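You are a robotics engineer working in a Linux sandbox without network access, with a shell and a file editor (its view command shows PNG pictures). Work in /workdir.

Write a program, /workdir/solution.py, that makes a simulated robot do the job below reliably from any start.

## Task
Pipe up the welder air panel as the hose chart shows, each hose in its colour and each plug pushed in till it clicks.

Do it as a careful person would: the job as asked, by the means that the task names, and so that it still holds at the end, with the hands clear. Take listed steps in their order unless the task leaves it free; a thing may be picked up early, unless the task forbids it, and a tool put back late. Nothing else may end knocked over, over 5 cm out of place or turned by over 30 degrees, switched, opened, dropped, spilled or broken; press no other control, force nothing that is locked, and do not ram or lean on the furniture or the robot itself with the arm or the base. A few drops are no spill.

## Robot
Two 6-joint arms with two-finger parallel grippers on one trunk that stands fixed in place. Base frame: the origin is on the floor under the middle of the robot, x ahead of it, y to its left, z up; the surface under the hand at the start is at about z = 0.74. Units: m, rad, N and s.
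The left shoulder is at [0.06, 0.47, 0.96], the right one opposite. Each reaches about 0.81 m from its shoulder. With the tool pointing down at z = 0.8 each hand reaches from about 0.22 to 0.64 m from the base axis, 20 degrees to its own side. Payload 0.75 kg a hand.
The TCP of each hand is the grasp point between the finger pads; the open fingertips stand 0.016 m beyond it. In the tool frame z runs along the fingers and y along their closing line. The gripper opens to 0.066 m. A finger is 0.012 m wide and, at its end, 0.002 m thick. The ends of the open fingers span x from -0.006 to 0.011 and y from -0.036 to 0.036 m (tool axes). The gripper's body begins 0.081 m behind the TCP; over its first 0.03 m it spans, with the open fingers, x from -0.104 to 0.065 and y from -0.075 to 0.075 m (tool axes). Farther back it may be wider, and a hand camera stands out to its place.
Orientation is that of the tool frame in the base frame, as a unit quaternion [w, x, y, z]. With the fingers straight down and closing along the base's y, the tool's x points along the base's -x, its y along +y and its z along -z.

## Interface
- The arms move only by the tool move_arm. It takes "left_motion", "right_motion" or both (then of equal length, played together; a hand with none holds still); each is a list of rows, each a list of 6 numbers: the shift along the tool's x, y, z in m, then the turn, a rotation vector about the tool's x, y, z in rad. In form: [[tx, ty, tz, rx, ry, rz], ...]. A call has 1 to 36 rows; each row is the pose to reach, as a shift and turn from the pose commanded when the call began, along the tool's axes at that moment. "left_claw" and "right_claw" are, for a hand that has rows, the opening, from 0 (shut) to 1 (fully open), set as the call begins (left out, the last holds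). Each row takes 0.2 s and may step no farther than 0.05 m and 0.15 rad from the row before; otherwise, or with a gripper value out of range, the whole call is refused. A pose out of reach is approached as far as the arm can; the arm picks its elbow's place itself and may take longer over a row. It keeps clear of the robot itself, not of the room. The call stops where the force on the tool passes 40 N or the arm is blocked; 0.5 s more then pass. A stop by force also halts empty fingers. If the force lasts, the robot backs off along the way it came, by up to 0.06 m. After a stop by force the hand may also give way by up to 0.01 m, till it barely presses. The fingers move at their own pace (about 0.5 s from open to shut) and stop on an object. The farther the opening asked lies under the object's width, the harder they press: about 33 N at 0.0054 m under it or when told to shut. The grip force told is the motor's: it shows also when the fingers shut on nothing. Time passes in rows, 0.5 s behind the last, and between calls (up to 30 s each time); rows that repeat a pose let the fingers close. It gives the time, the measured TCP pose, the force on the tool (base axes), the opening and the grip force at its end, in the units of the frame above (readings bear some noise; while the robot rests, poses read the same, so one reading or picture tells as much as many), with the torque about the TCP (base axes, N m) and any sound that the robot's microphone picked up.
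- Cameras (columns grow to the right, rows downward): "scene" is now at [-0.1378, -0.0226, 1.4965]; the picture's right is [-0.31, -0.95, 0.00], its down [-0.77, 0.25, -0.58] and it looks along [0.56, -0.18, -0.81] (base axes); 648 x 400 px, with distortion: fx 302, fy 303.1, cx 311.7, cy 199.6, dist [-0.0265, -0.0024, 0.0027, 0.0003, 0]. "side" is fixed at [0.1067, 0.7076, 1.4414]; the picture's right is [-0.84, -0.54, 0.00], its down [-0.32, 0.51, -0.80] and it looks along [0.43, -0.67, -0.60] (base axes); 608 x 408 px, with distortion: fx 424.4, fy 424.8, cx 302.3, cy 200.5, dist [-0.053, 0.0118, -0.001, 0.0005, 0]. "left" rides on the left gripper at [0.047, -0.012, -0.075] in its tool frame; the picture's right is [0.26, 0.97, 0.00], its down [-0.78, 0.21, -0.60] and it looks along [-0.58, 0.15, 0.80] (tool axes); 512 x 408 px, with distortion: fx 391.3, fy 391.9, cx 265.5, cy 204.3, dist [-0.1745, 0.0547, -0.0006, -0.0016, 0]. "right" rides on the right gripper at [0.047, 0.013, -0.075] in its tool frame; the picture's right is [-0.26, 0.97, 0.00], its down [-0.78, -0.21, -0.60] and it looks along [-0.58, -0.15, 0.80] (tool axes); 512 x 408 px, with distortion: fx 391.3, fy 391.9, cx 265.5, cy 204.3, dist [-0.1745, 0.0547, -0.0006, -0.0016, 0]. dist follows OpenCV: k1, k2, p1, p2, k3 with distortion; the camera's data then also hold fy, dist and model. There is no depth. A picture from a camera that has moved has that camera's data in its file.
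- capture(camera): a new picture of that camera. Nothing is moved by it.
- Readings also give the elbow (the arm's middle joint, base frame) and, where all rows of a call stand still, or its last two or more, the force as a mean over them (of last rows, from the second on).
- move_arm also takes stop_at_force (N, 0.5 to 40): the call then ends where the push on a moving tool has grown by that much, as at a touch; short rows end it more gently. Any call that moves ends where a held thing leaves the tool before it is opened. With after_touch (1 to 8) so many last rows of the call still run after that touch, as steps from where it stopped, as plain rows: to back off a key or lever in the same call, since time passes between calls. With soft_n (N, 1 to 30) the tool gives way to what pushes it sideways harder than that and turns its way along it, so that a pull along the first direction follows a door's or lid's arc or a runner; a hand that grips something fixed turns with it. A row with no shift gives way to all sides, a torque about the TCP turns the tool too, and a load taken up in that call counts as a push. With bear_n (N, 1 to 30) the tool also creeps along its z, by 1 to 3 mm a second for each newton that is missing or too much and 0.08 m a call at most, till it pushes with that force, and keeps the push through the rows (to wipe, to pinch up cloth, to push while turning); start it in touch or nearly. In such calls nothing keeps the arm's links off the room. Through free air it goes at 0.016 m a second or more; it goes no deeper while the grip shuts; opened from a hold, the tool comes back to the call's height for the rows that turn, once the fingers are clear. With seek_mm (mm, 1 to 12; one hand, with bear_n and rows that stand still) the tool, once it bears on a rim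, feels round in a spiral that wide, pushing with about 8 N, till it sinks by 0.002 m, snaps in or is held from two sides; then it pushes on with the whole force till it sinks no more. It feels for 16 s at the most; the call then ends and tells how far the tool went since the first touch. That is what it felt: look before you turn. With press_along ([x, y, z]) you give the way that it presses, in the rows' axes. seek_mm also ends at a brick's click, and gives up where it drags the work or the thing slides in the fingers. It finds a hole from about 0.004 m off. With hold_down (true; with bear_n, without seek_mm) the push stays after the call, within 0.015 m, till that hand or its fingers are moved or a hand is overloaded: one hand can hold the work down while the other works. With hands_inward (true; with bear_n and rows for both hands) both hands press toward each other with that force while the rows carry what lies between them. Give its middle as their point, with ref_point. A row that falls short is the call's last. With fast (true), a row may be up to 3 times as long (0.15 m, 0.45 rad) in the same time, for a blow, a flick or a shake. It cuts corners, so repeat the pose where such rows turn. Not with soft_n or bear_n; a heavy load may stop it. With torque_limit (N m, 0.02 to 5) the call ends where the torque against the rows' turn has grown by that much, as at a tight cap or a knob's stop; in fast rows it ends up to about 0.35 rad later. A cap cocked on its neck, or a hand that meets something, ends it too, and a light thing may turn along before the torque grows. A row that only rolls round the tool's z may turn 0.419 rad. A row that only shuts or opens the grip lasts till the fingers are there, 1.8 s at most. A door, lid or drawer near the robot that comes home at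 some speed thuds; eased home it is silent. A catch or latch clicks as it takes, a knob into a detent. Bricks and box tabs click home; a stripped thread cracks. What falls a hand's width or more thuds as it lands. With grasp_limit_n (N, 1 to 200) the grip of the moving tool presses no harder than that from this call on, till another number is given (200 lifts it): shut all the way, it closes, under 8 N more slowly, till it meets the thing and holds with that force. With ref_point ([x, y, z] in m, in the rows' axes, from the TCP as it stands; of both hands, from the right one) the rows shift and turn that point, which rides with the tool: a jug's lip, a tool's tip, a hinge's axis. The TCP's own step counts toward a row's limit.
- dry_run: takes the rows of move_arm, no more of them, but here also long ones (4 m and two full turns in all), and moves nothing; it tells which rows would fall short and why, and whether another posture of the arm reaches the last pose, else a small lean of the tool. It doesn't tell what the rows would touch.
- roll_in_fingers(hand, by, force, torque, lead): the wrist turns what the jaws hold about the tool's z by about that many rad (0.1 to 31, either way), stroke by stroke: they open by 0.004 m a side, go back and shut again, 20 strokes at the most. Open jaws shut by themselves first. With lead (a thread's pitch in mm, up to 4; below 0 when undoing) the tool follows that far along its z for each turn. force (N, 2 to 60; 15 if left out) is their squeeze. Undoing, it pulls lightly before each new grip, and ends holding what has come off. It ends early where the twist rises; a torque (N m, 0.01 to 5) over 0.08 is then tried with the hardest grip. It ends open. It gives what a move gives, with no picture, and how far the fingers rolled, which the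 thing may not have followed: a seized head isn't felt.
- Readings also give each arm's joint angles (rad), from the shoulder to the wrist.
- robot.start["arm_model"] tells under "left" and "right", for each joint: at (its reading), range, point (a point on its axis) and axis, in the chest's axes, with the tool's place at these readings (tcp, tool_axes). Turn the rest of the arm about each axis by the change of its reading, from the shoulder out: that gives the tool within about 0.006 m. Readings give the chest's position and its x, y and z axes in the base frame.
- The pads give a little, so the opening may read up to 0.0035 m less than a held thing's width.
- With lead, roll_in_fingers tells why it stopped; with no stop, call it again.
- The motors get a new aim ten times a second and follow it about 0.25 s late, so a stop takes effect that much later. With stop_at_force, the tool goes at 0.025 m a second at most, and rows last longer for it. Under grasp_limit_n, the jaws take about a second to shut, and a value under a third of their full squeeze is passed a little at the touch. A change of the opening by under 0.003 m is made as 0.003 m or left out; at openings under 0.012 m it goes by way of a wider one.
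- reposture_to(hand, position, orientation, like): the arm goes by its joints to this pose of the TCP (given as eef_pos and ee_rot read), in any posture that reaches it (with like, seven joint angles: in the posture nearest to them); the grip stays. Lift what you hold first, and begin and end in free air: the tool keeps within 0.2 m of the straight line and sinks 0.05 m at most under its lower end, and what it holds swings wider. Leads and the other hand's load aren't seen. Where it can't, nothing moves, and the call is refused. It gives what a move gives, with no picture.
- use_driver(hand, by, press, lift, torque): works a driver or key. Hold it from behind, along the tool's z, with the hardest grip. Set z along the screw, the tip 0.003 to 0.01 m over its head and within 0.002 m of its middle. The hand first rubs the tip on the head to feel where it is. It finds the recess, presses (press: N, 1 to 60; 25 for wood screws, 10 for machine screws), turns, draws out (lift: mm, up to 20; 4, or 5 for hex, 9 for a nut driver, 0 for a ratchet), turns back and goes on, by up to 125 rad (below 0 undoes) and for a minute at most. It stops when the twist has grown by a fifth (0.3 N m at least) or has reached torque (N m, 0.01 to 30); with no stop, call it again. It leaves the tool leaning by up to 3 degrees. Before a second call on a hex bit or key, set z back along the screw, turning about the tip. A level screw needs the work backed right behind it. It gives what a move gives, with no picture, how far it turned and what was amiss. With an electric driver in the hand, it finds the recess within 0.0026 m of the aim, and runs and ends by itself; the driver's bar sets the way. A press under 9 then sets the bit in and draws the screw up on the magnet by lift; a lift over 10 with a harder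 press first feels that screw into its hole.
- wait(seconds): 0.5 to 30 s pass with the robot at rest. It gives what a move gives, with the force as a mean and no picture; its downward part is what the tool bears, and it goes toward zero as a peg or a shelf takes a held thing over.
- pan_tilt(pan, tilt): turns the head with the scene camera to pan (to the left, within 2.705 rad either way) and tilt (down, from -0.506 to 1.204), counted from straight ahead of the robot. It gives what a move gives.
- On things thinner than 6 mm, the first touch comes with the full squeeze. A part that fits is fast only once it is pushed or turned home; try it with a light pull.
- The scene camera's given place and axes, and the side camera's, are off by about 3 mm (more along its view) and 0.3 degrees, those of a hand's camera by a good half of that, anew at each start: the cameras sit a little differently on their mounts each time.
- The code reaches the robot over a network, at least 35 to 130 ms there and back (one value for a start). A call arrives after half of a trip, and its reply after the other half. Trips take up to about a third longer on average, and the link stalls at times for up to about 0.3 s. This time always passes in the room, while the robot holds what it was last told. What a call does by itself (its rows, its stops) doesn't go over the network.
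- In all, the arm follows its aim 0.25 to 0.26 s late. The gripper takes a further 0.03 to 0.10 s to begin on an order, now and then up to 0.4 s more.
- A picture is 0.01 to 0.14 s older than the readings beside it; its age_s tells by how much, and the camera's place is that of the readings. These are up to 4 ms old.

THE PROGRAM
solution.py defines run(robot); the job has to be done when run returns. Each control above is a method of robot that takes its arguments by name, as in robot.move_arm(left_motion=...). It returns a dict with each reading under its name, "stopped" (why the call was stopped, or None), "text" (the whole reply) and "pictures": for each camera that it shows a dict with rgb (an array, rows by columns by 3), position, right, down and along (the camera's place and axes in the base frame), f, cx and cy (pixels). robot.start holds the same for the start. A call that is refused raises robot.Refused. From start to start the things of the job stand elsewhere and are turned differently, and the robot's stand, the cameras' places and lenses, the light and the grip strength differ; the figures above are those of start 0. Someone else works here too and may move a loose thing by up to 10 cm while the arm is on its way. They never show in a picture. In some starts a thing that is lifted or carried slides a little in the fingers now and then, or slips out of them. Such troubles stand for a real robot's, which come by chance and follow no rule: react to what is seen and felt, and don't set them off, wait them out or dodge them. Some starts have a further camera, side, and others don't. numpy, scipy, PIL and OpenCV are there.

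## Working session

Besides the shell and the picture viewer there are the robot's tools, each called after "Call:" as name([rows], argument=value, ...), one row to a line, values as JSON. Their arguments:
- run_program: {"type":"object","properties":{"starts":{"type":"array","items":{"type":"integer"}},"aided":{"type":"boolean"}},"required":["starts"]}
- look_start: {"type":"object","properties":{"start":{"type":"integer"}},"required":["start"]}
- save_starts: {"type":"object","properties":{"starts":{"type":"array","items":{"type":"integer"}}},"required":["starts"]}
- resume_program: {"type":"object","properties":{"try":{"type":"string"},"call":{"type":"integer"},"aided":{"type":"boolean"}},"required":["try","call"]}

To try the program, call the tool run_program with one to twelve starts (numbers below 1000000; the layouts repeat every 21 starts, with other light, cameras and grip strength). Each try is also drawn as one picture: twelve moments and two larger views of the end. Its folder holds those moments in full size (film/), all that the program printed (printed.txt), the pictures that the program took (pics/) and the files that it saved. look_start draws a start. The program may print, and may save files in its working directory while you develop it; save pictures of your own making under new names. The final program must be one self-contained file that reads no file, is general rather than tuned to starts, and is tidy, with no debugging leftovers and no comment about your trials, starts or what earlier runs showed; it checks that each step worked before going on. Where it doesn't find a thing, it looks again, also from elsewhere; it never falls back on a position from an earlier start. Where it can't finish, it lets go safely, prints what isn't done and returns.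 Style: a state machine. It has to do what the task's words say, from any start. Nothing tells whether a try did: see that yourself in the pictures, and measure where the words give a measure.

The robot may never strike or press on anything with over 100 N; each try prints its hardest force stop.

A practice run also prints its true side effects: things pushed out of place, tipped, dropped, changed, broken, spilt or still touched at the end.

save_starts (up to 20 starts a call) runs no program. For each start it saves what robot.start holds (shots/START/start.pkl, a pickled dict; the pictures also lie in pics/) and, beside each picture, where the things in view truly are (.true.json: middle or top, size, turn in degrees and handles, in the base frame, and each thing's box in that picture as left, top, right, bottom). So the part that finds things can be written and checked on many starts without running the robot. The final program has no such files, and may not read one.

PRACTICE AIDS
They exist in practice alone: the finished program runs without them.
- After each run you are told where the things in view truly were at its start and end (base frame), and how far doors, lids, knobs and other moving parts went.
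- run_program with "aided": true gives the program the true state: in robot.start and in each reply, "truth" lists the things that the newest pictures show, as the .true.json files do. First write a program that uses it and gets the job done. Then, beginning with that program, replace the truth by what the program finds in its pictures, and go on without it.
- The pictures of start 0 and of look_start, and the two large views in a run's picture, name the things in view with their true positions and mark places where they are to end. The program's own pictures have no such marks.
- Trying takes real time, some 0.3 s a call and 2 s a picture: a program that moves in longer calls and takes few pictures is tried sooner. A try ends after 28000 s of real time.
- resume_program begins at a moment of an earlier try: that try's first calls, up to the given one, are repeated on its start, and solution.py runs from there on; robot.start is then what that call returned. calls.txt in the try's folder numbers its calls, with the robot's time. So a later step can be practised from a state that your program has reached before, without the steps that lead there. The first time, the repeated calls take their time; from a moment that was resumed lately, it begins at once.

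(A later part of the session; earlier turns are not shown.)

```bash
cd /workdir; cat src/d_plan.py
```

```text
# ---------------------------------------------------------------- planning a grasp

# The point of a plug's axis by which it is held, and where that lies in tool axes.
GRIP_STATION, GRIP = -7 * MM, np.array([2 * MM, 0, 12.4 * MM])
# The fingers' opening around a plug that rolls about, one that lies still, one in a tight spot, and a hose there.
WIDE_OPENING, GRIP_OPENING, TIGHT_OPENING, HOSE_OPENING = 44 * MM, 27 * MM, 21 * MM, 17 * MM
# What the opening reads when the fingers press on a sleeve.
GRIP_GAP = 14.5 * MM
# The height of a plug's axis as it is carried over the others.
CARRY_Z = TABLE_Z + 85 * MM
RIGID = 2.0


def hold(axis, tilt, roll=0.0):
    """The tool's axes over a thing that points along axis, the fingers leaning forward by tilt."""
    return upright(axis) @ turn([roll, 0, 0]) @ turn([0, -tilt, 0]) @ np.diag([-1.0, 1, -1])


def backed(tool, distance):
    return shifted(tool, -distance * tool[:3, 2])


def grip_pose(plug, tilt, roll=0.0, skew=0.0):
    axes = turn(UP * skew) @ hold(plug.axis, tilt, roll)
    return pose(axes, plug.at(GRIP_STATION) - axes @ GRIP)


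def port_pose(panel, port, held, depth, roll):
    """The tool's pose that has the held plug on the port's axis, its tip this deep inside."""
    axes = panel.frame[:3, :3] @ turn([roll, 0, 0]) @ held.axes().T
    return pose(axes, panel.ports[port] + depth * panel.inward - axes @ held.at(TIP))


def park_pose(arm):
    return pose(hold(AHEAD, 0), (0.30, 0.47 * arm.side, 0.97))


def raised(arm, tool, height, branch):
    """The tool's pose at this height, its wrist drawn toward the shoulder as far as the arm's reach demands."""
    high = shifted(tool, (height - tool[2, 3]) * UP)
    away = unit((high[:3, 3] - arm.chain.shoulder) * [1, 1, 0])
    options = [pose(turn(lean * np.cross(away, UP)) @ high[:3, :3], high[:3, 3] - 0.25 * lean * away)
               for lean in np.arange(0, 0.55, 0.06)]
    costs = [strain(arm, [option], branch) + 2 * index for index, option in enumerate(options)]
    return options[np.argmin(costs)] if min(costs) < np.inf else tool


def view_pose(arm, point, distance, yaw=0.0):
    """An easy pose from which the hand's camera sees a point from this distance, after what it costs."""
    sight = place(arm.mount, distance * unit(np.array([0, -0.16, 1])))
    options = []
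    for tilt, roll in itertools.product((-0.2, 0, 0.2), np.linspace(-0.45, 0.45, 7)):
        axes = hold(heading(yaw), tilt, roll)
        tool = pose(axes, point - axes @ sight)
        options.append((strain(arm, [tool], 1) + (tilt / 0.2) ** 2 + (roll / 0.3) ** 2, tool))
    return min(options, key=lambda option: option[0])


def strain(arm, tools, branch):
    """How awkward the worst of these poses is for the arm."""
    worst = 0.0
    for tool in tools:
        joints = arm.solve(tool, branch)
        if joints is None:
            return np.inf
        excess = [(0.5 - abs(joints[4])) / 0.12, (1.15 - joints[2]) / 0.22, (abs(joints[3]) - 1.7) / 0.4,
                  (abs(joints[5]) - 2.4) / 0.3, (joints[1] - 1.05) / 0.08, (joints[2] - 2.6) / 0.15,
                  (tool[2, 3] < 0.87) * (0.25 - backed(tool, 0.1)[0, 3]) / 0.01, (0.24 - tool[0, 3]) / 0.01]
        worst = max(worst, np.sum(np.maximum(excess, 0) ** 2))
    return worst


def balls(points, radius, weight):
    """Obstacles as rows of (x, y, z, radius, how bad a touch is)."""
    return np.column_stack([points, np.tile([radius, weight], (len(points), 1))])


def panel_balls(panel):
    profile = [(0, -0.03), (0, -0.015), (0, 0), (0, 0.015), (0, 0.03), (0, 0.048), (0.008, 0.065), (0.008, 0.083),
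               (0.008, 0.1), (0.03, 0.1), (0.06, 0.1), (0.13, 0.15), (0.13, 0.2), (0.13, 0.25)]
    points = [(x, y, z) for x, z in profile for y in np.arange(-0.385, 0.386, 0.007)]
    return balls(place(panel.frame, points), 0.0, RIGID)


def plug_balls(plug, seated):
    body = balls([plug.at(along * MM) for along in (-15, -8, 0, 8)], PLUG_RADIUS, RIGID if seated else 0.8)
    lengths = np.arange(-24, -85, -6) * MM
    strand = plug.seam + lengths[:, None] * plug.axis
    strand[:, 2] = np.maximum(strand[:, 2] - 5 * (lengths - BOOT_END) ** 2, TABLE_Z + 3 * MM)
    nipple = balls([plug.at(along * MM) for along in (18, 25)], 3.5 * MM, 0.8)
    return np.vstack([body, nipple, balls(strand, 3.5 * MM, 0.25)])


def hovering_balls(strand):
    """The traced hose of a seated plug, which gives way the more, the farther it is from the boot."""
    rows = balls(strand[:, :3], HOSE_RADIUS, 0)
    rows[:, 4] = np.interp(np.arange(1, len(rows) + 1) * HOSE_STEP, (0.025, 0.05, 0.08), (1.9, 1, 0.3))
    return rows


def crowding(tool, opening, obstacles):
    """How badly the gripper meets the obstacles, or catches them, when it closes on a plug from this opening."""
    x, y, z = ((obstacles[:, :3] - tool[:3, 3]) @ tool[:3, :3]).T
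    y, rise = np.abs(y) - opening / 2, np.clip((17 * MM - z) / (67 * MM), 0, 1.5)
    edgewise = np.max([-3 * MM - 19 * MM * rise - x, x - 7 * MM - 13 * MM * rise, z - 17 * MM], axis=0)
    fingers = np.maximum(edgewise, y - 1.5 * MM - 28.5 * MM * rise)
    body = np.max([-0.104 - x, x - 0.065, y + opening / 2 - 0.075, z + 0.081], axis=0)
    clearance = np.minimum(fingers, body) - obstacles[:, 3]
    if np.any((clearance < 0.5 * MM) & (obstacles[:, 4] >= RIGID)):
        return np.inf
    caught = np.maximum(edgewise, y) < 2 * MM + np.minimum(obstacles[:, 3], HOSE_RADIUS)
    touches = obstacles[:, 4] * (np.clip(4 * MM - clearance, 0, 9 * MM) / (2.5 * MM)) ** 2
    return np.max(touches, initial=0) + min(caught @ np.where(obstacles[:, 3] > 0, 12, 4), 28)


def plan_insertion(arm, branch, held, panel, port, obstacles):
    """The best roll about the port's axis with which to push the held plug in, after its cost."""
    options = []
    for roll in np.linspace(-0.48, 0.48, 9):
        ready, home = (port_pose(panel, port, held, depth, roll) for depth in (-0.03, SEATED_DEPTH))
        cost = strain(arm, [ready, home, backed(home, 0.04)], branch) + (roll / 0.25) ** 2
        options.append((cost + crowding(home, TIGHT_OPENING, obstacles) if cost < np.inf else cost, roll))
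    return min(options)


class Grasp(typing.NamedTuple):
    """A way to take a plug; skew turns the fingers from its heading, and they turn it along as they close.

    With a leash, the fingers take the hose that far behind the sleeve, as if a plug lay there.
    """

    cost: float
    arm: Arm
    branch: int
    tilt: float
    roll: float
    skew: float
    opening: float
    target: Plug
    leash: float = 0.0

    @property
    def on_bench(self):
        return bool(self.target.at(GRIP_STATION)[2] < REST_Z + (14 if self.leash else 6) * MM)

    def pose(self):
        """The tool's pose; on the bench, the fingertips go down to just over it."""
        tool = grip_pose(self.target, self.tilt, self.roll, self.skew)
        if not self.on_bench:
            return shifted(tool, -11 * MM * UP) if self.leash else tool
        tips = [place(tool, (FINGER + [0, self.opening / 2, 0]) * [1, side, 1])[:, 2].min() for side in (-1, 1)]
        return shifted(tool, (TABLE_Z + 1.2 * MM - min(tips)) * UP)

    def way_in(self):
        """The poses by which the fingers come close, and those through which they then feel for the bench.

        In a tight spot they come down behind the sleeve and slide forward, so that they cannot land on a plug.
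        """
        tool, touching = self.pose(), (4, 1.5, -0.5) + (-2.5, -4) * self.on_bench
        if self.on_bench and not self.leash and self.opening < GRIP_OPENING:
            coming = [shifted(tool, MM * (up * UP - back * self.target.axis)) for back, up in ((44, 21), (22, 10), (6, 6))]
        else:
            coming, touching = [backed(tool, 0.025), backed(tool, 0.015)], (8,) + touching
        return coming, [backed(tool, back * MM) for back in touching]

    def costed(self, obstacles):
        """The same, with the cost of the arm's posture and of what is in the way."""
        tool = self.pose()
        cost = self.cost + crowding(tool, self.opening, obstacles)
        if cost < np.inf:
            cost += strain(self.arm, [tool, backed(tool, 0.04), shifted(tool, 0.07 * UP)], self.branch)
        return self._replace(cost=cost)


def plan_grasps(arms, plug, panel, port, obstacles, restless):
    """The ways to take the plug, each costed together with pushing it into its port."""
    lying = plug.seam[2] < TABLE_Z + 3 * PLUG_RADIUS
    rolls = np.linspace(-1, 1, 5) * (0.12 if lying else 0.48)
    skews = (0,) if panel.depth(plug, port) > 0 else (0, -0.2, 0.2, -0.4, 0.4, -0.6, 0.6)
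    openings = {WIDE_OPENING: 0, GRIP_OPENING: 3, TIGHT_OPENING: 5} if restless else {GRIP_OPENING: 0, TIGHT_OPENING: 1.5}
    nearby = obstacles[np.linalg.norm(obstacles[:, :2] - plug.seam[:2], axis=1) < 0.2]
    grasps = []
    for arm, branch, tilt in itertools.product(arms, (1, -1), np.arange(0.25, 0.86, 0.1)):
        held = plug.moved(np.linalg.inv(grip_pose(plug, tilt)))
        cost = min(plan_insertion(arm, branch, held, panel, port, obstacles)[0], 14)
        cost += ((tilt - 0.58) / 0.17) ** 2 + (branch < 0)
        for roll, skew, opening in itertools.product(rolls, skews, openings):
            extra = (roll / rolls[-1]) ** 2 + (skew / 0.17) ** 2 + openings[opening]
            grasps.append(Grasp(cost + extra, arm, branch, tilt, roll, skew, opening + 0.025 * abs(skew), plug).costed(nearby))
    return grasps


def plan_leashes(arm, plug, strand, obstacles):
    """The ways to take the traced hose behind a plug, where it shows well."""
    nearby = obstacles[np.linalg.norm(obstacles[:, :2] - plug.seam[:2], axis=1) < 0.32]
    grasps = []
    for index in range(3, len(strand)):
        along, axis = index * HOSE_STEP, heading(strand[index - 1, 3])
        target = Plug(plug.colour, strand[index - 1, :3] + (PLUG_RADIUS - HOSE_RADIUS) * UP - GRIP_STATION * axis, axis)
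        doubt = np.interp(strand[index - 2:index + 1, 4].mean(), (0.2, 0.45), (20, 0))
        doubt += np.interp(strand[:index, 4].mean(), (0.2, 0.45), (10, 0)) + ((along - RELAY_LEASH) / 0.04) ** 2
        for tilt, skew, opening in itertools.product((0, 0.25, 0.5), (0, -0.4, 0.4), (GRIP_OPENING, HOSE_OPENING)):
            cost = doubt + (tilt / 0.3) ** 2 + (skew / 0.3) ** 2 + 1.5 * (opening < GRIP_OPENING)
            leash = along + GRIP_STATION - BOOT_END
            grasps.append(Grasp(cost, arm, 1, tilt, 0.0, skew, opening + 0.012 * abs(skew), target, leash).costed(nearby))
    return grasps


def centred(view, target):
    """A leash's target, moved sideways onto the hose as a close picture shows it."""
    axes, shifts = upright(target.axis), np.arange(-6, 7) * MM
    points = target.at(GRIP_STATION) - (PLUG_RADIUS - HOSE_RADIUS) * UP + shifts[:, None] * axes[:, 1]
    yaws = np.full(len(shifts), np.arctan2(axes[1, 0], axes[0, 0]))
    shown = np.mean([ridge([view], target.colour, points + along * MM * axes[:, 0], yaws) for along in (-4, 0, 4)], axis=0)
    shown = ndimage.gaussian_filter1d(shown, 1.2, mode="nearest") - (shifts / 0.015) ** 2
    return target.moved(pose(position=shifts[shown.argmax()] * axes[:, 1]))


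def holding(held, plug, lift):
    """The tool's pose that has the held plug this far over the place of another."""
    axes = upright(plug.axis) @ held.axes().T
    return pose(axes, plug.seam + lift * UP - axes @ held.seam)


def relay_path(arm, panel, goal, landing):
    """The poses that lift a hose clear of the bench, and lay it down with its plugs at goal and landing.

    The other plug hangs below and comes down first; the hand then draws back and aside.
    """
    plug, (back, lane, _) = arm.held.moved(arm.tool), panel.local(goal.seam)
    side = np.sign((landing.seam - goal.seam) @ panel.left)
    spots = [Plug(plug.colour, plug.seam - (panel.local(plug.seam)[0] + 0.1) * panel.inward, plug.axis)]
    spots += [lying(panel, plug.colour, back + ahead, lane + side * aside)
              for ahead, aside in ((0.07, 0.08), (0.08, 0.08), (0.06, 0.05), (0.03, 0.005), (0, 0))]
    tools = [holding(arm.held, spot, lift) for spot, lift in zip(spots, (0.27, 0.27, 0.175, 0.125, 0.065, 5 * MM))]
    return [shifted(arm.tool, 0.04 * UP)] + [raised(arm, tool, tool[2, 3], arm.branch) for tool in tools[:3]] + tools[3:]


# ---------------------------------------------------------------- planning the order

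# The lanes in which a hose may be laid out of the way, how far from the panel its plugs then lie,
# and how far behind the boot it is best held for that.
LANES, LANE_DISTANCE, RELAY_LEASH = np.arange(-0.5, 0.51, 0.04), 0.14, 0.08


class End:
    """One end of a hose: the port that it is meant for, and what is known of its plug.

    It is fresh while nothing was moved since it was seen, and tried while it may stick in its port.
    It is restless once it was seen to roll about, tangled once it was given up until its hose is laid anew,
    and recalled while it is to be pulled out of its port again for that.
    Snags are the setbacks since its hose was last laid anew, and attempts the points at which it was grasped.
    """

    def __init__(self, colour, port, panel):
        self.colour, self.port, self.partner = colour, port, None
        self.plug = lying(panel, colour, -0.12, Panel.SIDEWAYS[port])
        self.seated = self.fresh = self.tried = self.restless = self.tangled = self.recalled = False
        self.setbacks = self.snags = self.relays = self.restarts = self.pushes = self.looks = 0
        self.lost, self.attempts = True, []

    def __str__(self):
        return f"{self.colour} plug for port {self.port + 1}"

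    def see(self, plug):
        self.plug, self.lost, self.fresh = plug, False, True

    def set_back(self):
        self.setbacks, self.snags = self.setbacks + 1, self.snags + 1

    def repeats(self, grasp):
        """How often it was grasped at about this point before."""
        point = grasp.target.at(GRIP_STATION)
        return sum(max(1 - np.linalg.norm(point - attempt) / 0.04, 0) for attempt in self.attempts)

    @property
    def expected(self):
        """Where to look for its plug: a lost one lies near the hose's other plug."""
        return self.partner.plug if self.lost and not self.partner.lost else self.plug

    @property
    def waiting(self):
        return not self.seated and self.setbacks <= PATIENCE


class Step(typing.NamedTuple):
    """How to begin a loose hose: this end's plug goes into a port or, without one, to a goal on the bench.

    The hose's other plug is expected to come to lie at landing.
    """

    end: End
    port: typing.Optional[int]
    goal: Plug
    landing: Plug
    arm: typing.Optional[Arm] = None


def lying(panel, colour, ahead, sideways, yaw=0.0):
    """A plug on the bench, placed in the panel's frame."""
    return Plug(colour, np.append(place(panel.frame, (ahead, sideways, 0))[:2], REST_Z), turn(UP * yaw) @ panel.inward)


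def trailing(panel, colour, port, spread, least=0.0):
    """How a hose's loose plug lies when it is this far to the left of the port that holds the other one."""
    distance = np.interp(abs(spread), (0.075, 0.135, 0.18), (0.028, 0.075, 0.15))
    yaw = np.sign(spread) * np.interp(abs(spread), (0.045, 0.1, 0.135, 0.18), (0, 0.52, 0.78, 1.2))
    return lying(panel, colour, -max(distance, least), Panel.SIDEWAYS[port] + spread, yaw)


def course(first, second):
    """Points of the bench over which the hose with these two plugs runs."""
    share = np.linspace(0, 1, 48)[:, None]
    weights = np.hstack([(1 - share) ** 3, 3 * (1 - share) ** 2 * share, 3 * (1 - share) * share ** 2, share ** 3])
    curves = [weights @ [first.seam, first.at(-leg), second.at(-leg), second.seam] for leg in np.arange(0.05, 0.3, 0.02)]
    curve = min(curves, key=lambda points: abs(np.linalg.norm(np.diff(points, axis=0), axis=1).sum() - HOSE_LENGTH))
    return np.vstack([first.at(TIP), first.at(BARREL_END), curve, second.at(BARREL_END), second.at(TIP)])


def gaps(points, courses):
    """How near each course comes to these points, as seen from above."""
    return cdist(points[:, :2], np.vstack(courses)[:, :2]).min(0).reshape(len(courses), -1).min(1)


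def closeness(points, courses, reach):
    """For each course, from 0 to 1, how near it comes to these points."""
    return np.clip(1 - gaps(points, courses) / reach, 0, 1) ** 2


def body(plug):
    return np.linspace(plug.at(SLEEVE_END), plug.at(TIP), 6)


def postures(arms, plug, rolls=(0.08,)):
    """The strain of holding the plug, for each of the arms' usual ways to do so, with the best of these rolls."""
    return np.array([min(strain(arm, [grip_pose(plug, tilt, -arm.side * roll)], branch) + (roll / 0.3) ** 2 for roll in rolls)
                     + (branch < 0) for arm in arms for tilt in (0.4, 0.6, 0.8) for branch in (1, -1)])


def port_postures(arms, panel, port):
    return postures(arms, panel.seated(None, port), (-0.3, 0, 0.24, 0.48))


def leash_strain(arm, plug, lifts):
    """The strain of holding the hose behind a plug at these heights."""
    tools = [grip_pose(plug.moved(pose(position=(BOOT_END - length) * plug.axis)), tilt)
             for length in (0.045, RELAY_LEASH) for tilt in (0, 0.35)]
    return min(strain(arm, [shifted(tool, lift * UP) for lift in lifts], 1) for tool in tools)


def stretch(first, second):
    """How awkward it is to bring a plug from one place to another, from the postures at both."""
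    return min(np.maximum(first, second).min(), 25)


class Planner:
    """Plans the order of the loose hoses, and which of them are first laid into another lane.

    A piped hose hovers over the bench, so no plug may come to be taken from under or close beside one.
    Each hose has a lie: its present one, or a lane. A choice names the lie of every loose hose.
    """

    def __init__(self, ends, panel, arms):
        self.panel, self.arms = panel, arms
        hoses = [(end, end.partner) for end in ends if end.port < end.partner.port]
        self.hoses = [hose for hose in hoses if all(end.waiting for end in hose)]
        self.lies = [[end.plug for end in hose] for hose in self.hoses]
        self.lies += [[lying(panel, None, -LANE_DISTANCE, lane + side * 0.012) for side in (1, -1)] for lane in LANES]
        begun = [hose for hose in hoses if hose not in self.hoses]
        piped = [[panel.seated(end.colour, end.port) for end in hose] for hose in self.hoses]
        piped += [[end.plug for end in hose] for hose in begun]
        self.taken = np.array([[-1, -1]] * len(self.lies) + [[end.port for end in hose] for hose in self.hoses + begun])
        self.courses = [course(*plugs) for plugs in self.lies + piped]
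        self.hovers = np.arange(len(self.courses)) >= len(self.lies)
        self.fixed = np.arange(len(self.lies) + len(self.hoses), len(self.courses))
        self.overlaps = np.array([closeness(points, self.courses, 0.04) for points in self.courses])
        self.in_port = [port_postures(arms, panel, port) for port in range(len(panel.ports))]
        self.in_lie = [[postures(arms, plug) for plug in lie] for lie in self.lies]
        self.on_leash = [[{arm: leash_strain(arm, plug, (0, 0.04 if plug.colour else 0.15)) for arm in arms} for plug in lie]
                         for lie in self.lies]
        for name in ("trailing", "at_foot", "routes", "relay", "order"):
            setattr(self, name, functools.cache(getattr(self, name)))

    def trailing(self, port, spread):
        plug = trailing(self.panel, None, port, spread)
        return plug, postures(self.arms, plug), closeness(body(plug), self.courses, 0.085)

    def at_foot(self, port, side):
        """For each course, the share of the panel's foot to this side of a port at which it bars the fingers."""
        plugs = [lying(self.panel, None, -0.045, Panel.SIDEWAYS[port] + side * spread) for spread in (0.03, 0.06, 0.09, 0.12)]
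        return np.mean([np.interp(gaps(body(plug), self.courses), (0.028, 0.048), (1, 0)) for plug in plugs], axis=0)

    def side(self, lie, first):
        """To which side of this one of its plugs the other one lies: 1 for left, -1 for right."""
        plug, other = self.lies[lie][first], self.lies[lie][1 - first]
        return 1 if (other.seam - plug.seam) @ upright(plug.axis)[:, 1] > 0 else -1

    def routes(self, index, lie):
        """The ways to begin a hose from a lie: steps, their own costs, and what each other course adds to them.

        The other plug slides forward in its lane, or rolls on to the panel's foot. If its port is on the
        far side of the first, the legs will cross, so the ports in between should be piped by then.
        """
        steps, costs, tables, panel = [], [], [], self.panel
        ports = sorted(end.port for end in self.hoses[index])
        inside = np.any((self.taken > ports[0]) & (self.taken < ports[1]), axis=1)
        for (first, end), (port, other_port) in itertools.product(enumerate(self.hoses[index]), (ports, ports[::-1])):
            plug, other, side = self.lies[lie][first], self.lies[lie][1 - first], self.side(lie, first)
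            apart, crossed = side * (other.seam - panel.ports[port]) @ panel.left, side * (other_port - port) > 0
            landing, on_landing, beside = self.trailing(port, side * np.interp(apart, (0, 0.2), (0.04, 0.13)).round(2))
            steps.append(Step(end, port, panel.seated(end.colour, port), Plug(end.colour, landing.seam, landing.axis)))
            cramped = np.clip(2 - np.linalg.norm(plug.seam - other.seam) / 0.017, 0, 1)
            remote = np.interp(panel.local(np.array([plug.seam, other.seam]))[:, 0].min(), (-0.27, -0.21), (18, 0))
            costs.append(stretch(self.in_lie[lie][first], self.in_port[port])
                         + stretch(on_landing, self.in_port[other_port])
                         + np.interp(apart, (-0.05, 0.025, 0.06, 0.12, 0.25, 0.5), (16, 7, 3, 0, 0, 10))
                         + crossed * (1.5 + 8 * inside.sum()) + cramped + remote
                         + (lie == index) * (3 * end.snags + 2 * end.lost + 20 * (end.tangled or end.partner.tangled)))
            sweep = np.linspace(other.seam, landing.seam, 12)
            tables.append(closeness(body(plug), self.courses, 0.055) * np.where(self.hovers, 18, 5)
                          + beside * np.where(self.hovers, 14, 3)
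                          + self.at_foot(port, side) * np.where(self.hovers, 9, 0.5)
                          + closeness(sweep, self.courses, 0.03) * np.where(self.hovers, 4, 2)
                          + self.overlaps[lie] * np.where(self.hovers, 2, 1) - 8 * crossed * inside)
        return steps, np.array(costs), np.array(tables)

    def relay(self, index, lie):
        """The best way to lay a hose into a lane, after its cost."""
        options = []
        for (first, end), arm in itertools.product(enumerate(self.hoses[index]), self.arms):
            second = int(self.side(index, first) > 0)
            goal, landing = (Plug(end.colour, self.lies[lie][k].seam, self.panel.inward) for k in (second, 1 - second))
            cost = 3 + 4 * end.relays + 0.5 * end.snags + 4 * end.tangled + np.linalg.norm(goal.seam - end.plug.seam) / 0.3
            cost += self.on_leash[index][first][arm] + self.on_leash[lie][second][arm]
            options.append((cost, Step(end, None, goal, landing, arm)))
        return min(options, key=lambda option: option[0])

    def order(self, choice):
        """The cost of a choice with the best order of piping, and the step that this order begins with."""
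        count = len(choice)
        each, subsets = np.arange(count), np.arange(2 ** count)
        done, costs = subsets >> each[:, None] & 1, []
        for index, lie in enumerate(choice):
            _, own, table = self.routes(index, lie)
            others = (each != index)[:, None]
            cost = table[:, choice] @ (others * (1 - done)) + table[:, len(self.lies) + each] @ (others * done)
            costs.append(np.where(done[index], np.inf, cost + (own + table[:, self.fixed].sum(1))[:, None]))
        costs, rest = np.array(costs), np.zeros(len(subsets))
        for _ in each:
            totals = costs + 0.99 * rest[subsets | 1 << each[:, None]][:, None]
            rest = np.append(totals.min((0, 1))[:-1], 0)
        index, first = np.unravel_index(totals[..., 0].argmin(), totals.shape[:2])

        moved = each != choice
        final, present = (self.overlaps[np.ix_(choice, lies)] * (1 - np.eye(count)) for lies in (choice, each))
        clashes = final[moved].sum() + np.minimum(present, present.T)[moved].sum()
        relays = sum(self.relay(index, choice[index])[0] for index in each[moved])
        return rest[0] + relays + 5 * clashes, self.routes(index, choice[index])[0][first]

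    def next_step(self):
        """Searches the choices, with one relay more each round, and gives the first step of the best."""
        count = len(self.hoses)
        best = tuple(range(count))
        beam = [best]
        for _ in range(min(count, 5)):
            wider = {choice[:index] + (lie,) + choice[index + 1:] for choice in beam for index in range(count)
                     for lie in range(count, len(self.lies)) if self.relay(index, lie)[0] < 30}
            beam = sorted(sorted(wider), key=lambda choice: self.order(choice)[0])[:10]
            best = min([best] + beam, key=lambda choice: self.order(choice)[0])
        moved = [index for index in range(count) if best[index] != index]
        if not moved:
            return self.order(best)[1]
        index = min(moved, key=lambda index: np.delete(self.overlaps[best[index], :count], index).sum())
        return self.relay(index, best[index])[1]


def plan_rest(arm, end, panel, arms, others, obstacles, chance):
    """A free place on the bench for the held plug.

    With the hose's other plug in its port, it rolls back to the panel's foot the less, the farther it is swung aside.
    """
    home = port_postures(arms, panel, end.port)
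    courses = [course(other.plug, other.partner.plug) for other in others]
    weights = [16 if other.seated or other.partner.seated else 5 for other in others]
    options = []
    for spread, least in itertools.product(np.arange(-0.18, 0.19, 0.01), (0.07, 0.1, 0.13)):
        if end.partner.seated:
            plug = trailing(panel, end.colour, end.partner.port, spread, least)
            cost = np.interp(abs(spread), (0, 0.05, 0.11, 0.16), (14, 6, 3, 0))
        else:
            plug = lying(panel, end.colour, -least, Panel.SIDEWAYS[end.port] + spread / 2)
            cost = (0.13 - least) / 0.015
        tool = holding(arm.held, plug, 2 * MM)
        cost += strain(arm, [tool, shifted(tool, 0.07 * UP)], arm.branch) + min(crowding(tool, 0.035, obstacles), 60)
        cost += stretch(postures(arms, plug), home) + closeness(body(plug), courses, 0.07) @ weights
        cost += abs((tool - arm.tool)[1, 3]) / 0.06 + min(end.setbacks, 3) * chance.random()
        options.append((cost, plug))
    return min(options, key=lambda option: option[0])[1]
```

```bash
cd /workdir; cat src/b_plug.py
```

```text
# ---------------------------------------------------------------- the plugs

def probe_table():
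    """Points on and beside a plug as (along, lean, spread, sideways, part).

    A point lies at along + lean * c + spread * |c| on the axis, c being the cotangent of the
    angle between the axis and the line of sight.
    """
    rows = []
    for side in (-6, -3, 0, 3, 6):
        height = np.sqrt(64 - side ** 2)
        rows += [(-17.5 * (1 - f), height * f, -height * (1 - f), side, 0) for f in (0.1, 0.37, 0.63, 0.9)]
        rows += [(along, height, 0, side, 1) for along in (2, 5.5, 9)]
    for sign in (-1, 1):
        rows += [(along, 0, 0, 10 * sign, 2) for along in (-16, -11, -6, -1)]
        rows += [(along, 0, -3, 7.3 * sign, 3) for along in (-20.5, -24)]
        rows += [(along, 0, -3, 1.2 * sign, 4) for along in (-22, -26, -30)]
    rows = np.array(rows)
    return rows[:, :4].T * MM, rows[:, 4] == np.arange(5)[:, None]


PROBES, PROBE_PARTS = probe_table()

# A plug's radius along its axis, its rims as (along, radius, way out, kind, degrees between points),
# and the stations at which its flanks are sought.
PROFILE = MM * np.array([[-34, -26.1, -26, -18.1, -18, -17, 11.5, 12, 12.1, 20, 22, 25, 27, 28],
                         [3, 3, 3.6, 5, 7, 8, 8, 7.6, 2.8, 2.8, 3.2, 3.1, 2.2, 0]])
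RIMS = ((0, 8, 1, "seam", 9), (-17.4, 7.7, -1, "coloured", 10), (11.8, 7.8, 1, "steel", 12),
        (-18, 5.05, 1, "crease", 18), (-26, 3.5, 1, "crease", 24))
FLANKS = np.array([-30, -27.5, -24.5, -22, -19.5, -15, -12.5, -10, -7.5, -5, -2.5, 2, 4.5, 7, 9.5, 15, 22.5])


def plug_score(view, colour, seams, axes):
    """For each pose, how well the picture shows a plug there: 1 is a perfect match."""
    sight = unit(seams - view.eye)
    cosine = np.clip((sight * axes).sum(-1, keepdims=True), -0.95, 0.95)
    cot = cosine / np.sqrt(1 - cosine ** 2)
    along = PROBES[0] + PROBES[1] * cot + PROBES[2] * np.abs(cot)
    sideways = unit(np.cross(sight, axes))
    pixels = view.project(seams[:, None] + along[..., None] * axes[:, None] + PROBES[3][:, None] * sideways[:, None])
    seen = view.visible(pixels).astype(np.float32)
    values = sample(view.colour(colour), pixels)
    if colour == "black":
        sleeve = np.maximum(np.median(values[:, PROBE_PARTS[0]], axis=1, keepdims=True), 0.68)
        values = np.clip((values - sleeve + 0.22) / 0.18, 0, 1)
    unseen = np.array([0.4, 0.6, 0.2, 0.2, 0.7], np.float32)
    share = ((values * seen) @ PROBE_PARTS.T + ((1 - seen) @ PROBE_PARTS.T) * unseen) / PROBE_PARTS.sum(1)
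    return share @ [1.0, -0.6, -0.6, -0.25, 0.3] - 0.3


def climb(view, colour, build, values, spans, rounds=4):
    """Searches the parameters of build(values) -> (seams, axes) for the best plug_score."""
    draws = np.random.default_rng(0).uniform(-1, 1, (rounds, 300, len(values)))
    draws[:, 0] = 0
    for k in range(rounds):
        trials = values + draws[k] * spans * 0.55 ** k
        scores = plug_score(view, colour, *build(trials))
        values = trials[scores.argmax()]
    seams, axes = build(values[None])
    return Plug(colour, seams[0], axes[0], scores.max())


def pierces(starts, ways, sign):
    """Whether rays in a plug's own axes meet its body, ahead of their starts (sign 1) or behind (-1)."""
    steps = sign * np.arange(1, 50) * MM
    points = starts[:, None] + steps[:, None] * ways[:, None]
    radii = np.interp(points[..., 0], *PROFILE, left=0, right=0)
    return (np.hypot(points[..., 1], points[..., 2]) < radii - 0.15 * MM).any(1)


def outline(plug, eye):
    """The edges of a plug that the eye sees.

    Gives points in the plug's own axes, the way across the edge at each, and whether its colour ends there.
    """
    eye = (eye - plug.seam) @ upright(plug.axis)
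    forward, near = np.array([1.0, 0, 0]), unit(eye * [0, 1, 1])
    sideways = np.cross(forward, near)
    rows = []
    for along, radius, way, kind, step in RIMS:
        angles = np.radians(np.arange(-180, 180, step))[:, None]
        radial = np.cos(angles) * near + np.sin(angles) * sideways
        points = MM * (along * forward + radius * radial)
        across = unit(np.cross(np.cross(forward, radial), points - eye))
        across *= way * np.sign(across[:, :1])
        rows += [(point, out, kind) for point, out in zip(points, across) if abs(out[0]) > 0.15]
    for along in FLANKS * MM:
        radius = np.interp(along, *PROFILE)
        cosine = min(radius / np.hypot(*eye[1:]), 1)
        for sign in (-1, 1):
            out = cosine * near + sign * np.sqrt(1 - cosine ** 2) * sideways
            rows.append((along * forward + radius * out, out, "coloured" if along < 0 else "steel"))
    ball = (TIP - 3 * MM) * forward
    ahead = unit(np.cross(sideways, ball - eye))
    for angle in np.radians(np.arange(-75, 76, 15)):
        out = np.cos(angle) * ahead * np.sign(ahead[0]) + np.sin(angle) * sideways
        rows.append((ball + 3 * MM * out, out, "steel"))
    points, across, kinds = (np.array(column) for column in zip(*rows))
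    beside = points + 0.5 * MM * across * np.isin(kinds, ("coloured", "steel"))[:, None]
    sight = unit(points - eye)
    free = ~pierces(beside, sight, 1) | np.isin(kinds, ("seam", "crease"))
    kept = free & ~pierces(beside, sight, -1)
    return points[kept], across[kept], np.isin(kinds[kept], ("coloured", "seam"))


def fit_plug(view, plug, axes, middle, slack, reaches=(2.5, 1.8, 1.2, 0.8)):
    """Fits a plug's outline to the picture's edges; its score tells the share of them that is found.

    The plug is expected at middle, pointing along the first of axes; slack tells how far off it may
    be along the three axes and in its turn about the second and third.
    """
    def build(values):
        return Plug(plug.colour, middle + axes @ values[:3], axes @ heading(values[4], values[3]))

    local = axes.T @ plug.axis
    values = np.append(axes.T @ (plug.seam - middle), [np.arcsin(local[2]), np.arctan2(local[1], local[0])])
    pixel = np.linalg.norm(plug.seam - view.eye) / view.focal[0]
    for reach in reaches:
        now = build(values)
        body, across, coloured = outline(now, view.eye)
        frame = pose(upright(now.axis), now.seam)
        starts = view.project(place(frame, body))
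        normals = unit(view.project(place(frame, body + MM * across)) - starts)
        span = reach * MM / pixel + 1
        steps = np.arange(-span - 2, span + 2.01, 0.5)
        pixels = starts[:, None] + steps[:, None] * normals[:, None]
        rgb = ndimage.gaussian_filter1d(sample(view.smooth, pixels), 1.4, axis=1, order=1)
        strength = np.linalg.norm(rgb, axis=2)
        share = sample(view.colour(plug.colour), pixels)
        drop = np.clip(np.roll(share, 4, 1) - np.roll(share, -4, 1), 0, 0.5) * 2
        strength[coloured] *= (0.1 + drop)[coloured]
        best = (strength * np.exp(-0.5 * (steps / span) ** 2))[:, 4:-4].argmax(1) + 4
        rows = np.arange(len(body))
        peak = strength[rows[:, None], best[:, None] + np.arange(-2, 3)] ** 2
        offsets = steps[best] + 0.5 * (peak @ np.arange(-2, 3)) / (peak.sum(1) + 1e-12)
        seen = view.visible(starts) & view.visible(starts + 3 * normals)
        weights = seen * np.minimum(strength[rows, best] / np.where(coloured, 0.02, 0.012), 1)

        def misses(trial):
            moved = build(trial)
            spin = turn(np.cross(now.axis, moved.axis)) @ frame[:3, :3]
            return ((view.project(moved.seam + body @ spin.T) - starts) * normals).sum(1) - offsets

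        slopes, first = jacobian(misses, values), values
        for _ in range(6):
            miss = slopes @ (values - first) - offsets
            trust = weights / (1 + (miss / (0.5 + 0.2 * reach * MM / pixel)) ** 2) ** 2
            pull = 1 / np.array(slack) ** 2 / (1 + (values / slack / 2) ** 2)
            values = values - np.linalg.solve((slopes.T * trust) @ slopes + np.diag(pull),
                                              slopes.T @ (trust * miss) + pull * values)
    plug = build(values)
    plug.score = np.sum(np.sqrt(weights) / (1 + (miss / (0.8 + 0.15 * MM / pixel)) ** 4)) / max(seen.sum(), 30)
    return plug


def fit_held(view, expected):
    """The plug between the fingers, in tool axes; expected is about where it should be."""
    guess, axes = expected.moved(view.tool), view.tool[:3, :3] @ expected.axes()
    starts = [guess]
    for pitch in np.radians(np.arange(-27, 28, 9)):
        def build(trials):
            return guess.seam + trials @ axes.T, np.tile(axes @ heading(0, pitch), (len(trials), 1))

        starts.append(climb(view, expected.colour, build, np.zeros(3), [10 * MM, 3 * MM, 6 * MM]))
    for _ in range(3):
        fits = [fit_plug(view, start, axes, guess.seam, [5 * MM, 1.5 * MM, 3 * MM, 0.15, 0.02]) for start in starts]
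        best = max(fits, key=lambda plug: plug.score - 0.15 * np.linalg.norm(plug.axis - guess.axis))
        if best.score > 0.76:
            break
        sight = unit(best.seam - view.eye)
        starts = [best] + [Plug(best.colour, best.seam + depth * MM * sight, turn(pitch * axes[:, 1]) @ best.axis)
                           for depth in (-8, -3, 3, 8) for pitch in (-0.1, 0, 0.1)]
    return best.moved(np.linalg.inv(view.tool))


def sleeve_spots(view, colour, panel):
    """Points over the bench that are well inside a patch of this colour, as the middle of a sleeve is."""
    inside = cv2.morphologyEx((view.colour(colour) > 0.5).astype(np.uint8), cv2.MORPH_CLOSE, np.ones((3, 3), np.uint8))
    depth = cv2.distanceTransform(inside, cv2.DIST_L2, 5) * view.open
    grid = np.mgrid[-0.42:-0.005:4 * MM, -0.76:0.76:4 * MM, -PORT_HEIGHT:0].reshape(3, -1).T
    spots = place(panel.frame, grid + PLUG_RADIUS * UP)
    distances = np.linalg.norm(spots - view.eye, axis=1)
    thickness = sample(depth, view.project(spots)) * distances / view.focal[0]
    return spots[(thickness > 3.5 * MM) & (distances < 0.6)]


def fit_lying(view, plug):
    """Fits a plug that is expected to lie on the bench about here; its score is for edges and colours together."""
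    middle = np.append(plug.seam[:2], REST_Z)
    plug = fit_plug(view, plug, upright(unit(plug.axis * [1, 1, 0])), middle, [0.02, 0.02, 1.5 * MM, 0.06, 0.3])
    plug.score = 0.65 * plug.score + 0.35 * plug_score(view, plug.colour, plug.seam[None], plug.axis[None])[0]
    return plug


def refit(view, plug):
    """The best fit close to a guess."""
    shifts = MM * np.array([(0, 0, 0), (-4, 0, 0), (4, 0, 0), (0, -3, 0), (0, 3, 0), (-3, 0, 4), (3, 0, 4)])
    fits = [fit_lying(view, plug.moved(pose(position=shift))) for shift in shifts @ upright(plug.axis).T]
    return max(fits, key=lambda fit: fit.score)


def guess_plugs(view, colour, panel):
    """Rough poses of plugs on the bench, from the patches of their colour."""
    spots, yaws = sleeve_spots(view, colour, panel), np.radians(np.arange(0, 360, 15))
    if len(spots) == 0:
        return
    scores = np.array([plug_score(view, colour, spots - SLEEVE_END / 2 * axis, axis[None]) for axis in heading(yaws)])
    for _ in range(14):
        way, best = np.unravel_index(scores.argmax(), scores.shape)
        if scores[way, best] < 0.15:
            return
        ground, ray = spots[best], unit(spots[best] - view.eye)
        scores[np.ix_(np.cos(yaws - yaws[way]) > 0, np.linalg.norm(spots - ground, axis=1) < 13 * MM)] = 0

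        def build(trials):
            axes = heading(trials[:, 3], trials[:, 4])
            middles = ground + np.outer(trials[:, 2] / ray[2], ray) + trials[:, :2] @ np.eye(3)[:2]
            return middles - SLEEVE_END / 2 * axes, axes

        for spans in ([4 * MM, 4 * MM, 0, 0.25, 0], [4 * MM, 4 * MM, 9 * MM, 0.25, 0.2]):
            yield climb(view, colour, build, np.array([0, 0, 0, yaws[way], 0]), spans)


def distinct(plugs, likeness):
    """The plugs, best first, without those that lie in the place of a better one and point at least this much alike."""
    kept = []
    for plug in sorted(plugs, key=lambda plug: -plug.score):
        if all(np.linalg.norm(plug.at(-9 * MM) - other.at(-9 * MM)) > 13 * MM or plug.axis @ other.axis < likeness
               for other in kept):
            kept.append(plug)
    return kept


def find_plugs(view, colour, panel, hints=()):
    """The loose plugs of this colour that the picture shows, the surest first; hints are where some were before.

    A plug counts for more, the better a hose is seen to run from its boot.
    """
    plugs = [fit_lying(view, guess) for guess in guess_plugs(view, colour, panel) if guess.score > 0.25]
    plugs += [refit(view, hint) for hint in hints if view.visible(view.project(hint.seam))]
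    plugs = distinct([plug for plug in plugs if plug.score > 0.42], 0.5)
    plugs = [refit(view, plug) if plug.score < 0.72 else plug for plug in plugs]
    for plug in plugs:
        strand = trace_hose([view], plug, 0.048)
        plug.score += np.clip(np.mean((strand[:, 4] - 0.45) * view.visible(view.project(strand[:, :3]))) / 2, -0.1, 0.08)
    return [plug for plug in distinct(plugs, -1) if plug.score > (0.6 if colour == "black" else 0.55)
            and panel.local(np.array([plug.at(TIP), plug.at(-0.04)]))[:, 0].max() < 14 * MM]


def find_in_port(view, colour, panel, port):
    """The plug of this colour that sticks in a port, however deep, or None."""
    home, axes = panel.seated(colour, port), panel.frame[:3, :3]
    if not view.visible(view.project(home.seam)):
        return None

    def build(trials):
        return home.seam + trials @ axes.T, np.tile(home.axis, (len(trials), 1))

    guess = climb(view, colour, build, np.array([-4 * MM, 0, 0]), [9 * MM, 4 * MM, 2 * MM])
    plug = max((fit_plug(view, start, axes, home.seam, [0.01, 3 * MM, 1.5 * MM, 0.03, 0.03]) for start in (guess, home)),
               key=lambda fit: fit.score)
    depth, sideways, rise = (plug.seam - home.seam) @ axes
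    plausible = -SEATED_DEPTH < depth < 4 * MM and np.hypot(sideways, rise) < 3.5 * MM
    tinted = colour == "black" or plug_score(view, colour, plug.seam[None], plug.axis[None])[0] > 0.25
    return plug if plausible and tinted and plug.score > 0.5 else None


def ridge(views, colour, points, yaws):
    """How well the pictures show a hose that runs through each of these points with its heading."""
    offsets = np.array([0, 1.5, -1.5, 6.5, -6.5])[:, None, None] * MM * heading(yaws + np.pi / 2)
    total, count = 0.0015, 0.01
    for view in views:
        pixels = view.project(points + offsets)
        shades, seen = sample(view.colour(colour), pixels), view.visible(pixels[0])
        total, count = total + seen * (shades[:3].mean(0) - 0.4 * shades[3:].sum(0)), count + seen
    return total / count


def trace_hose(views, plug, length):
    """Follows the hose this far from a plug's boot, over the bench or sagging from a port.

    Gives a row for each step: the point, the heading toward the plug, and how well the hose shows there.
    """
    start, floor = plug.at(BOOT_END), TABLE_Z + HOSE_RADIUS
    rise = start[2] - floor
    reach, climbs = 0.2 if rise > 0.027 else 0.04, (0, -2, 2) if len(views) > 1 else (0,)
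    bends, climbs = np.array(list(itertools.product((0, -0.06, 0.06, -0.14, 0.14, -0.24, 0.24, -0.36, 0.36), climbs))).T
    sags = np.diff(rise * np.maximum(1 - (np.arange(length / HOSE_STEP + 0.5) * HOSE_STEP / reach) ** 2, 0))
    paths, scores = np.array([[[*start, np.arctan2(plug.axis[1], plug.axis[0]), 1]]]), np.zeros(1)
    for sag, stiffness in zip(sags, np.interp(np.arange(len(sags)) * HOSE_STEP, (0.1, 0.14), (9, 2))):
        yaws = (paths[:, -1, 3, None] + bends).ravel()
        points = np.repeat(paths[:, -1, :3], len(bends), axis=0) - HOSE_STEP * heading(yaws)
        points[:, 2] = np.maximum(points[:, 2] + sag + np.tile(climbs * MM, len(paths)), floor)
        shown = ridge(views, plug.colour, points, yaws)
        trials = (scores[:, None] - stiffness * bends ** 2 - 0.04 * climbs ** 2).ravel() + shown
        order = np.argsort(-trials)
        cells = np.round(np.column_stack([points[order] / [2 * MM, 2 * MM, 4 * MM], yaws[order] / 0.1]))
        kept = order[np.sort(np.unique(cells, axis=0, return_index=True)[1])[:300]]
        rows = np.column_stack([points, yaws, shown])[kept]
        paths, scores = np.concatenate([paths[kept // len(bends)], rows[:, None]], axis=1), trials[kept]
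    return paths[0, 1:]


def find_strands(views, panel, centre, colours):
    """Spots low over the bench around centre at which all pictures that show them have a hose of one of these colours."""
    grid = np.mgrid[-0.14:0.06:4 * MM, -0.1:0.1:4 * MM, HOSE_RADIUS:0.018:5 * MM].reshape(3, -1).T
    spots = grid + np.append(centre[:2], TABLE_Z)
    shown, agreed = np.zeros(len(spots), bool), {colour: np.ones(len(spots), bool) for colour in colours}
    for view in views:
        pixels = view.project(spots)
        behind = view.eye + (spots - view.eye) * (view.eye[2] - TABLE_Z) / np.maximum(view.eye[2] - spots[:, 2:], MM)
        seen = view.visible(pixels) & (panel.local(behind)[:, 0] < -8 * MM)
        shown |= seen
        tinted = np.max([view.colour(colour) for colour in COLOURS if colour != "black"], axis=0)
        shadows = ndimage.maximum_filter(tinted, int(14 * MM * view.focal[0] / np.linalg.norm(view.eye - centre)))
        for colour in colours:
            shade = view.colour(colour) - (0.06 + shadows if colour == "black" else 0)
            agreed[colour] &= ~seen | (sample(ndimage.maximum_filter(shade, 3), pixels) > 0.6)
    return spots[shown & (sum(agreed.values()) > 0)]
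```

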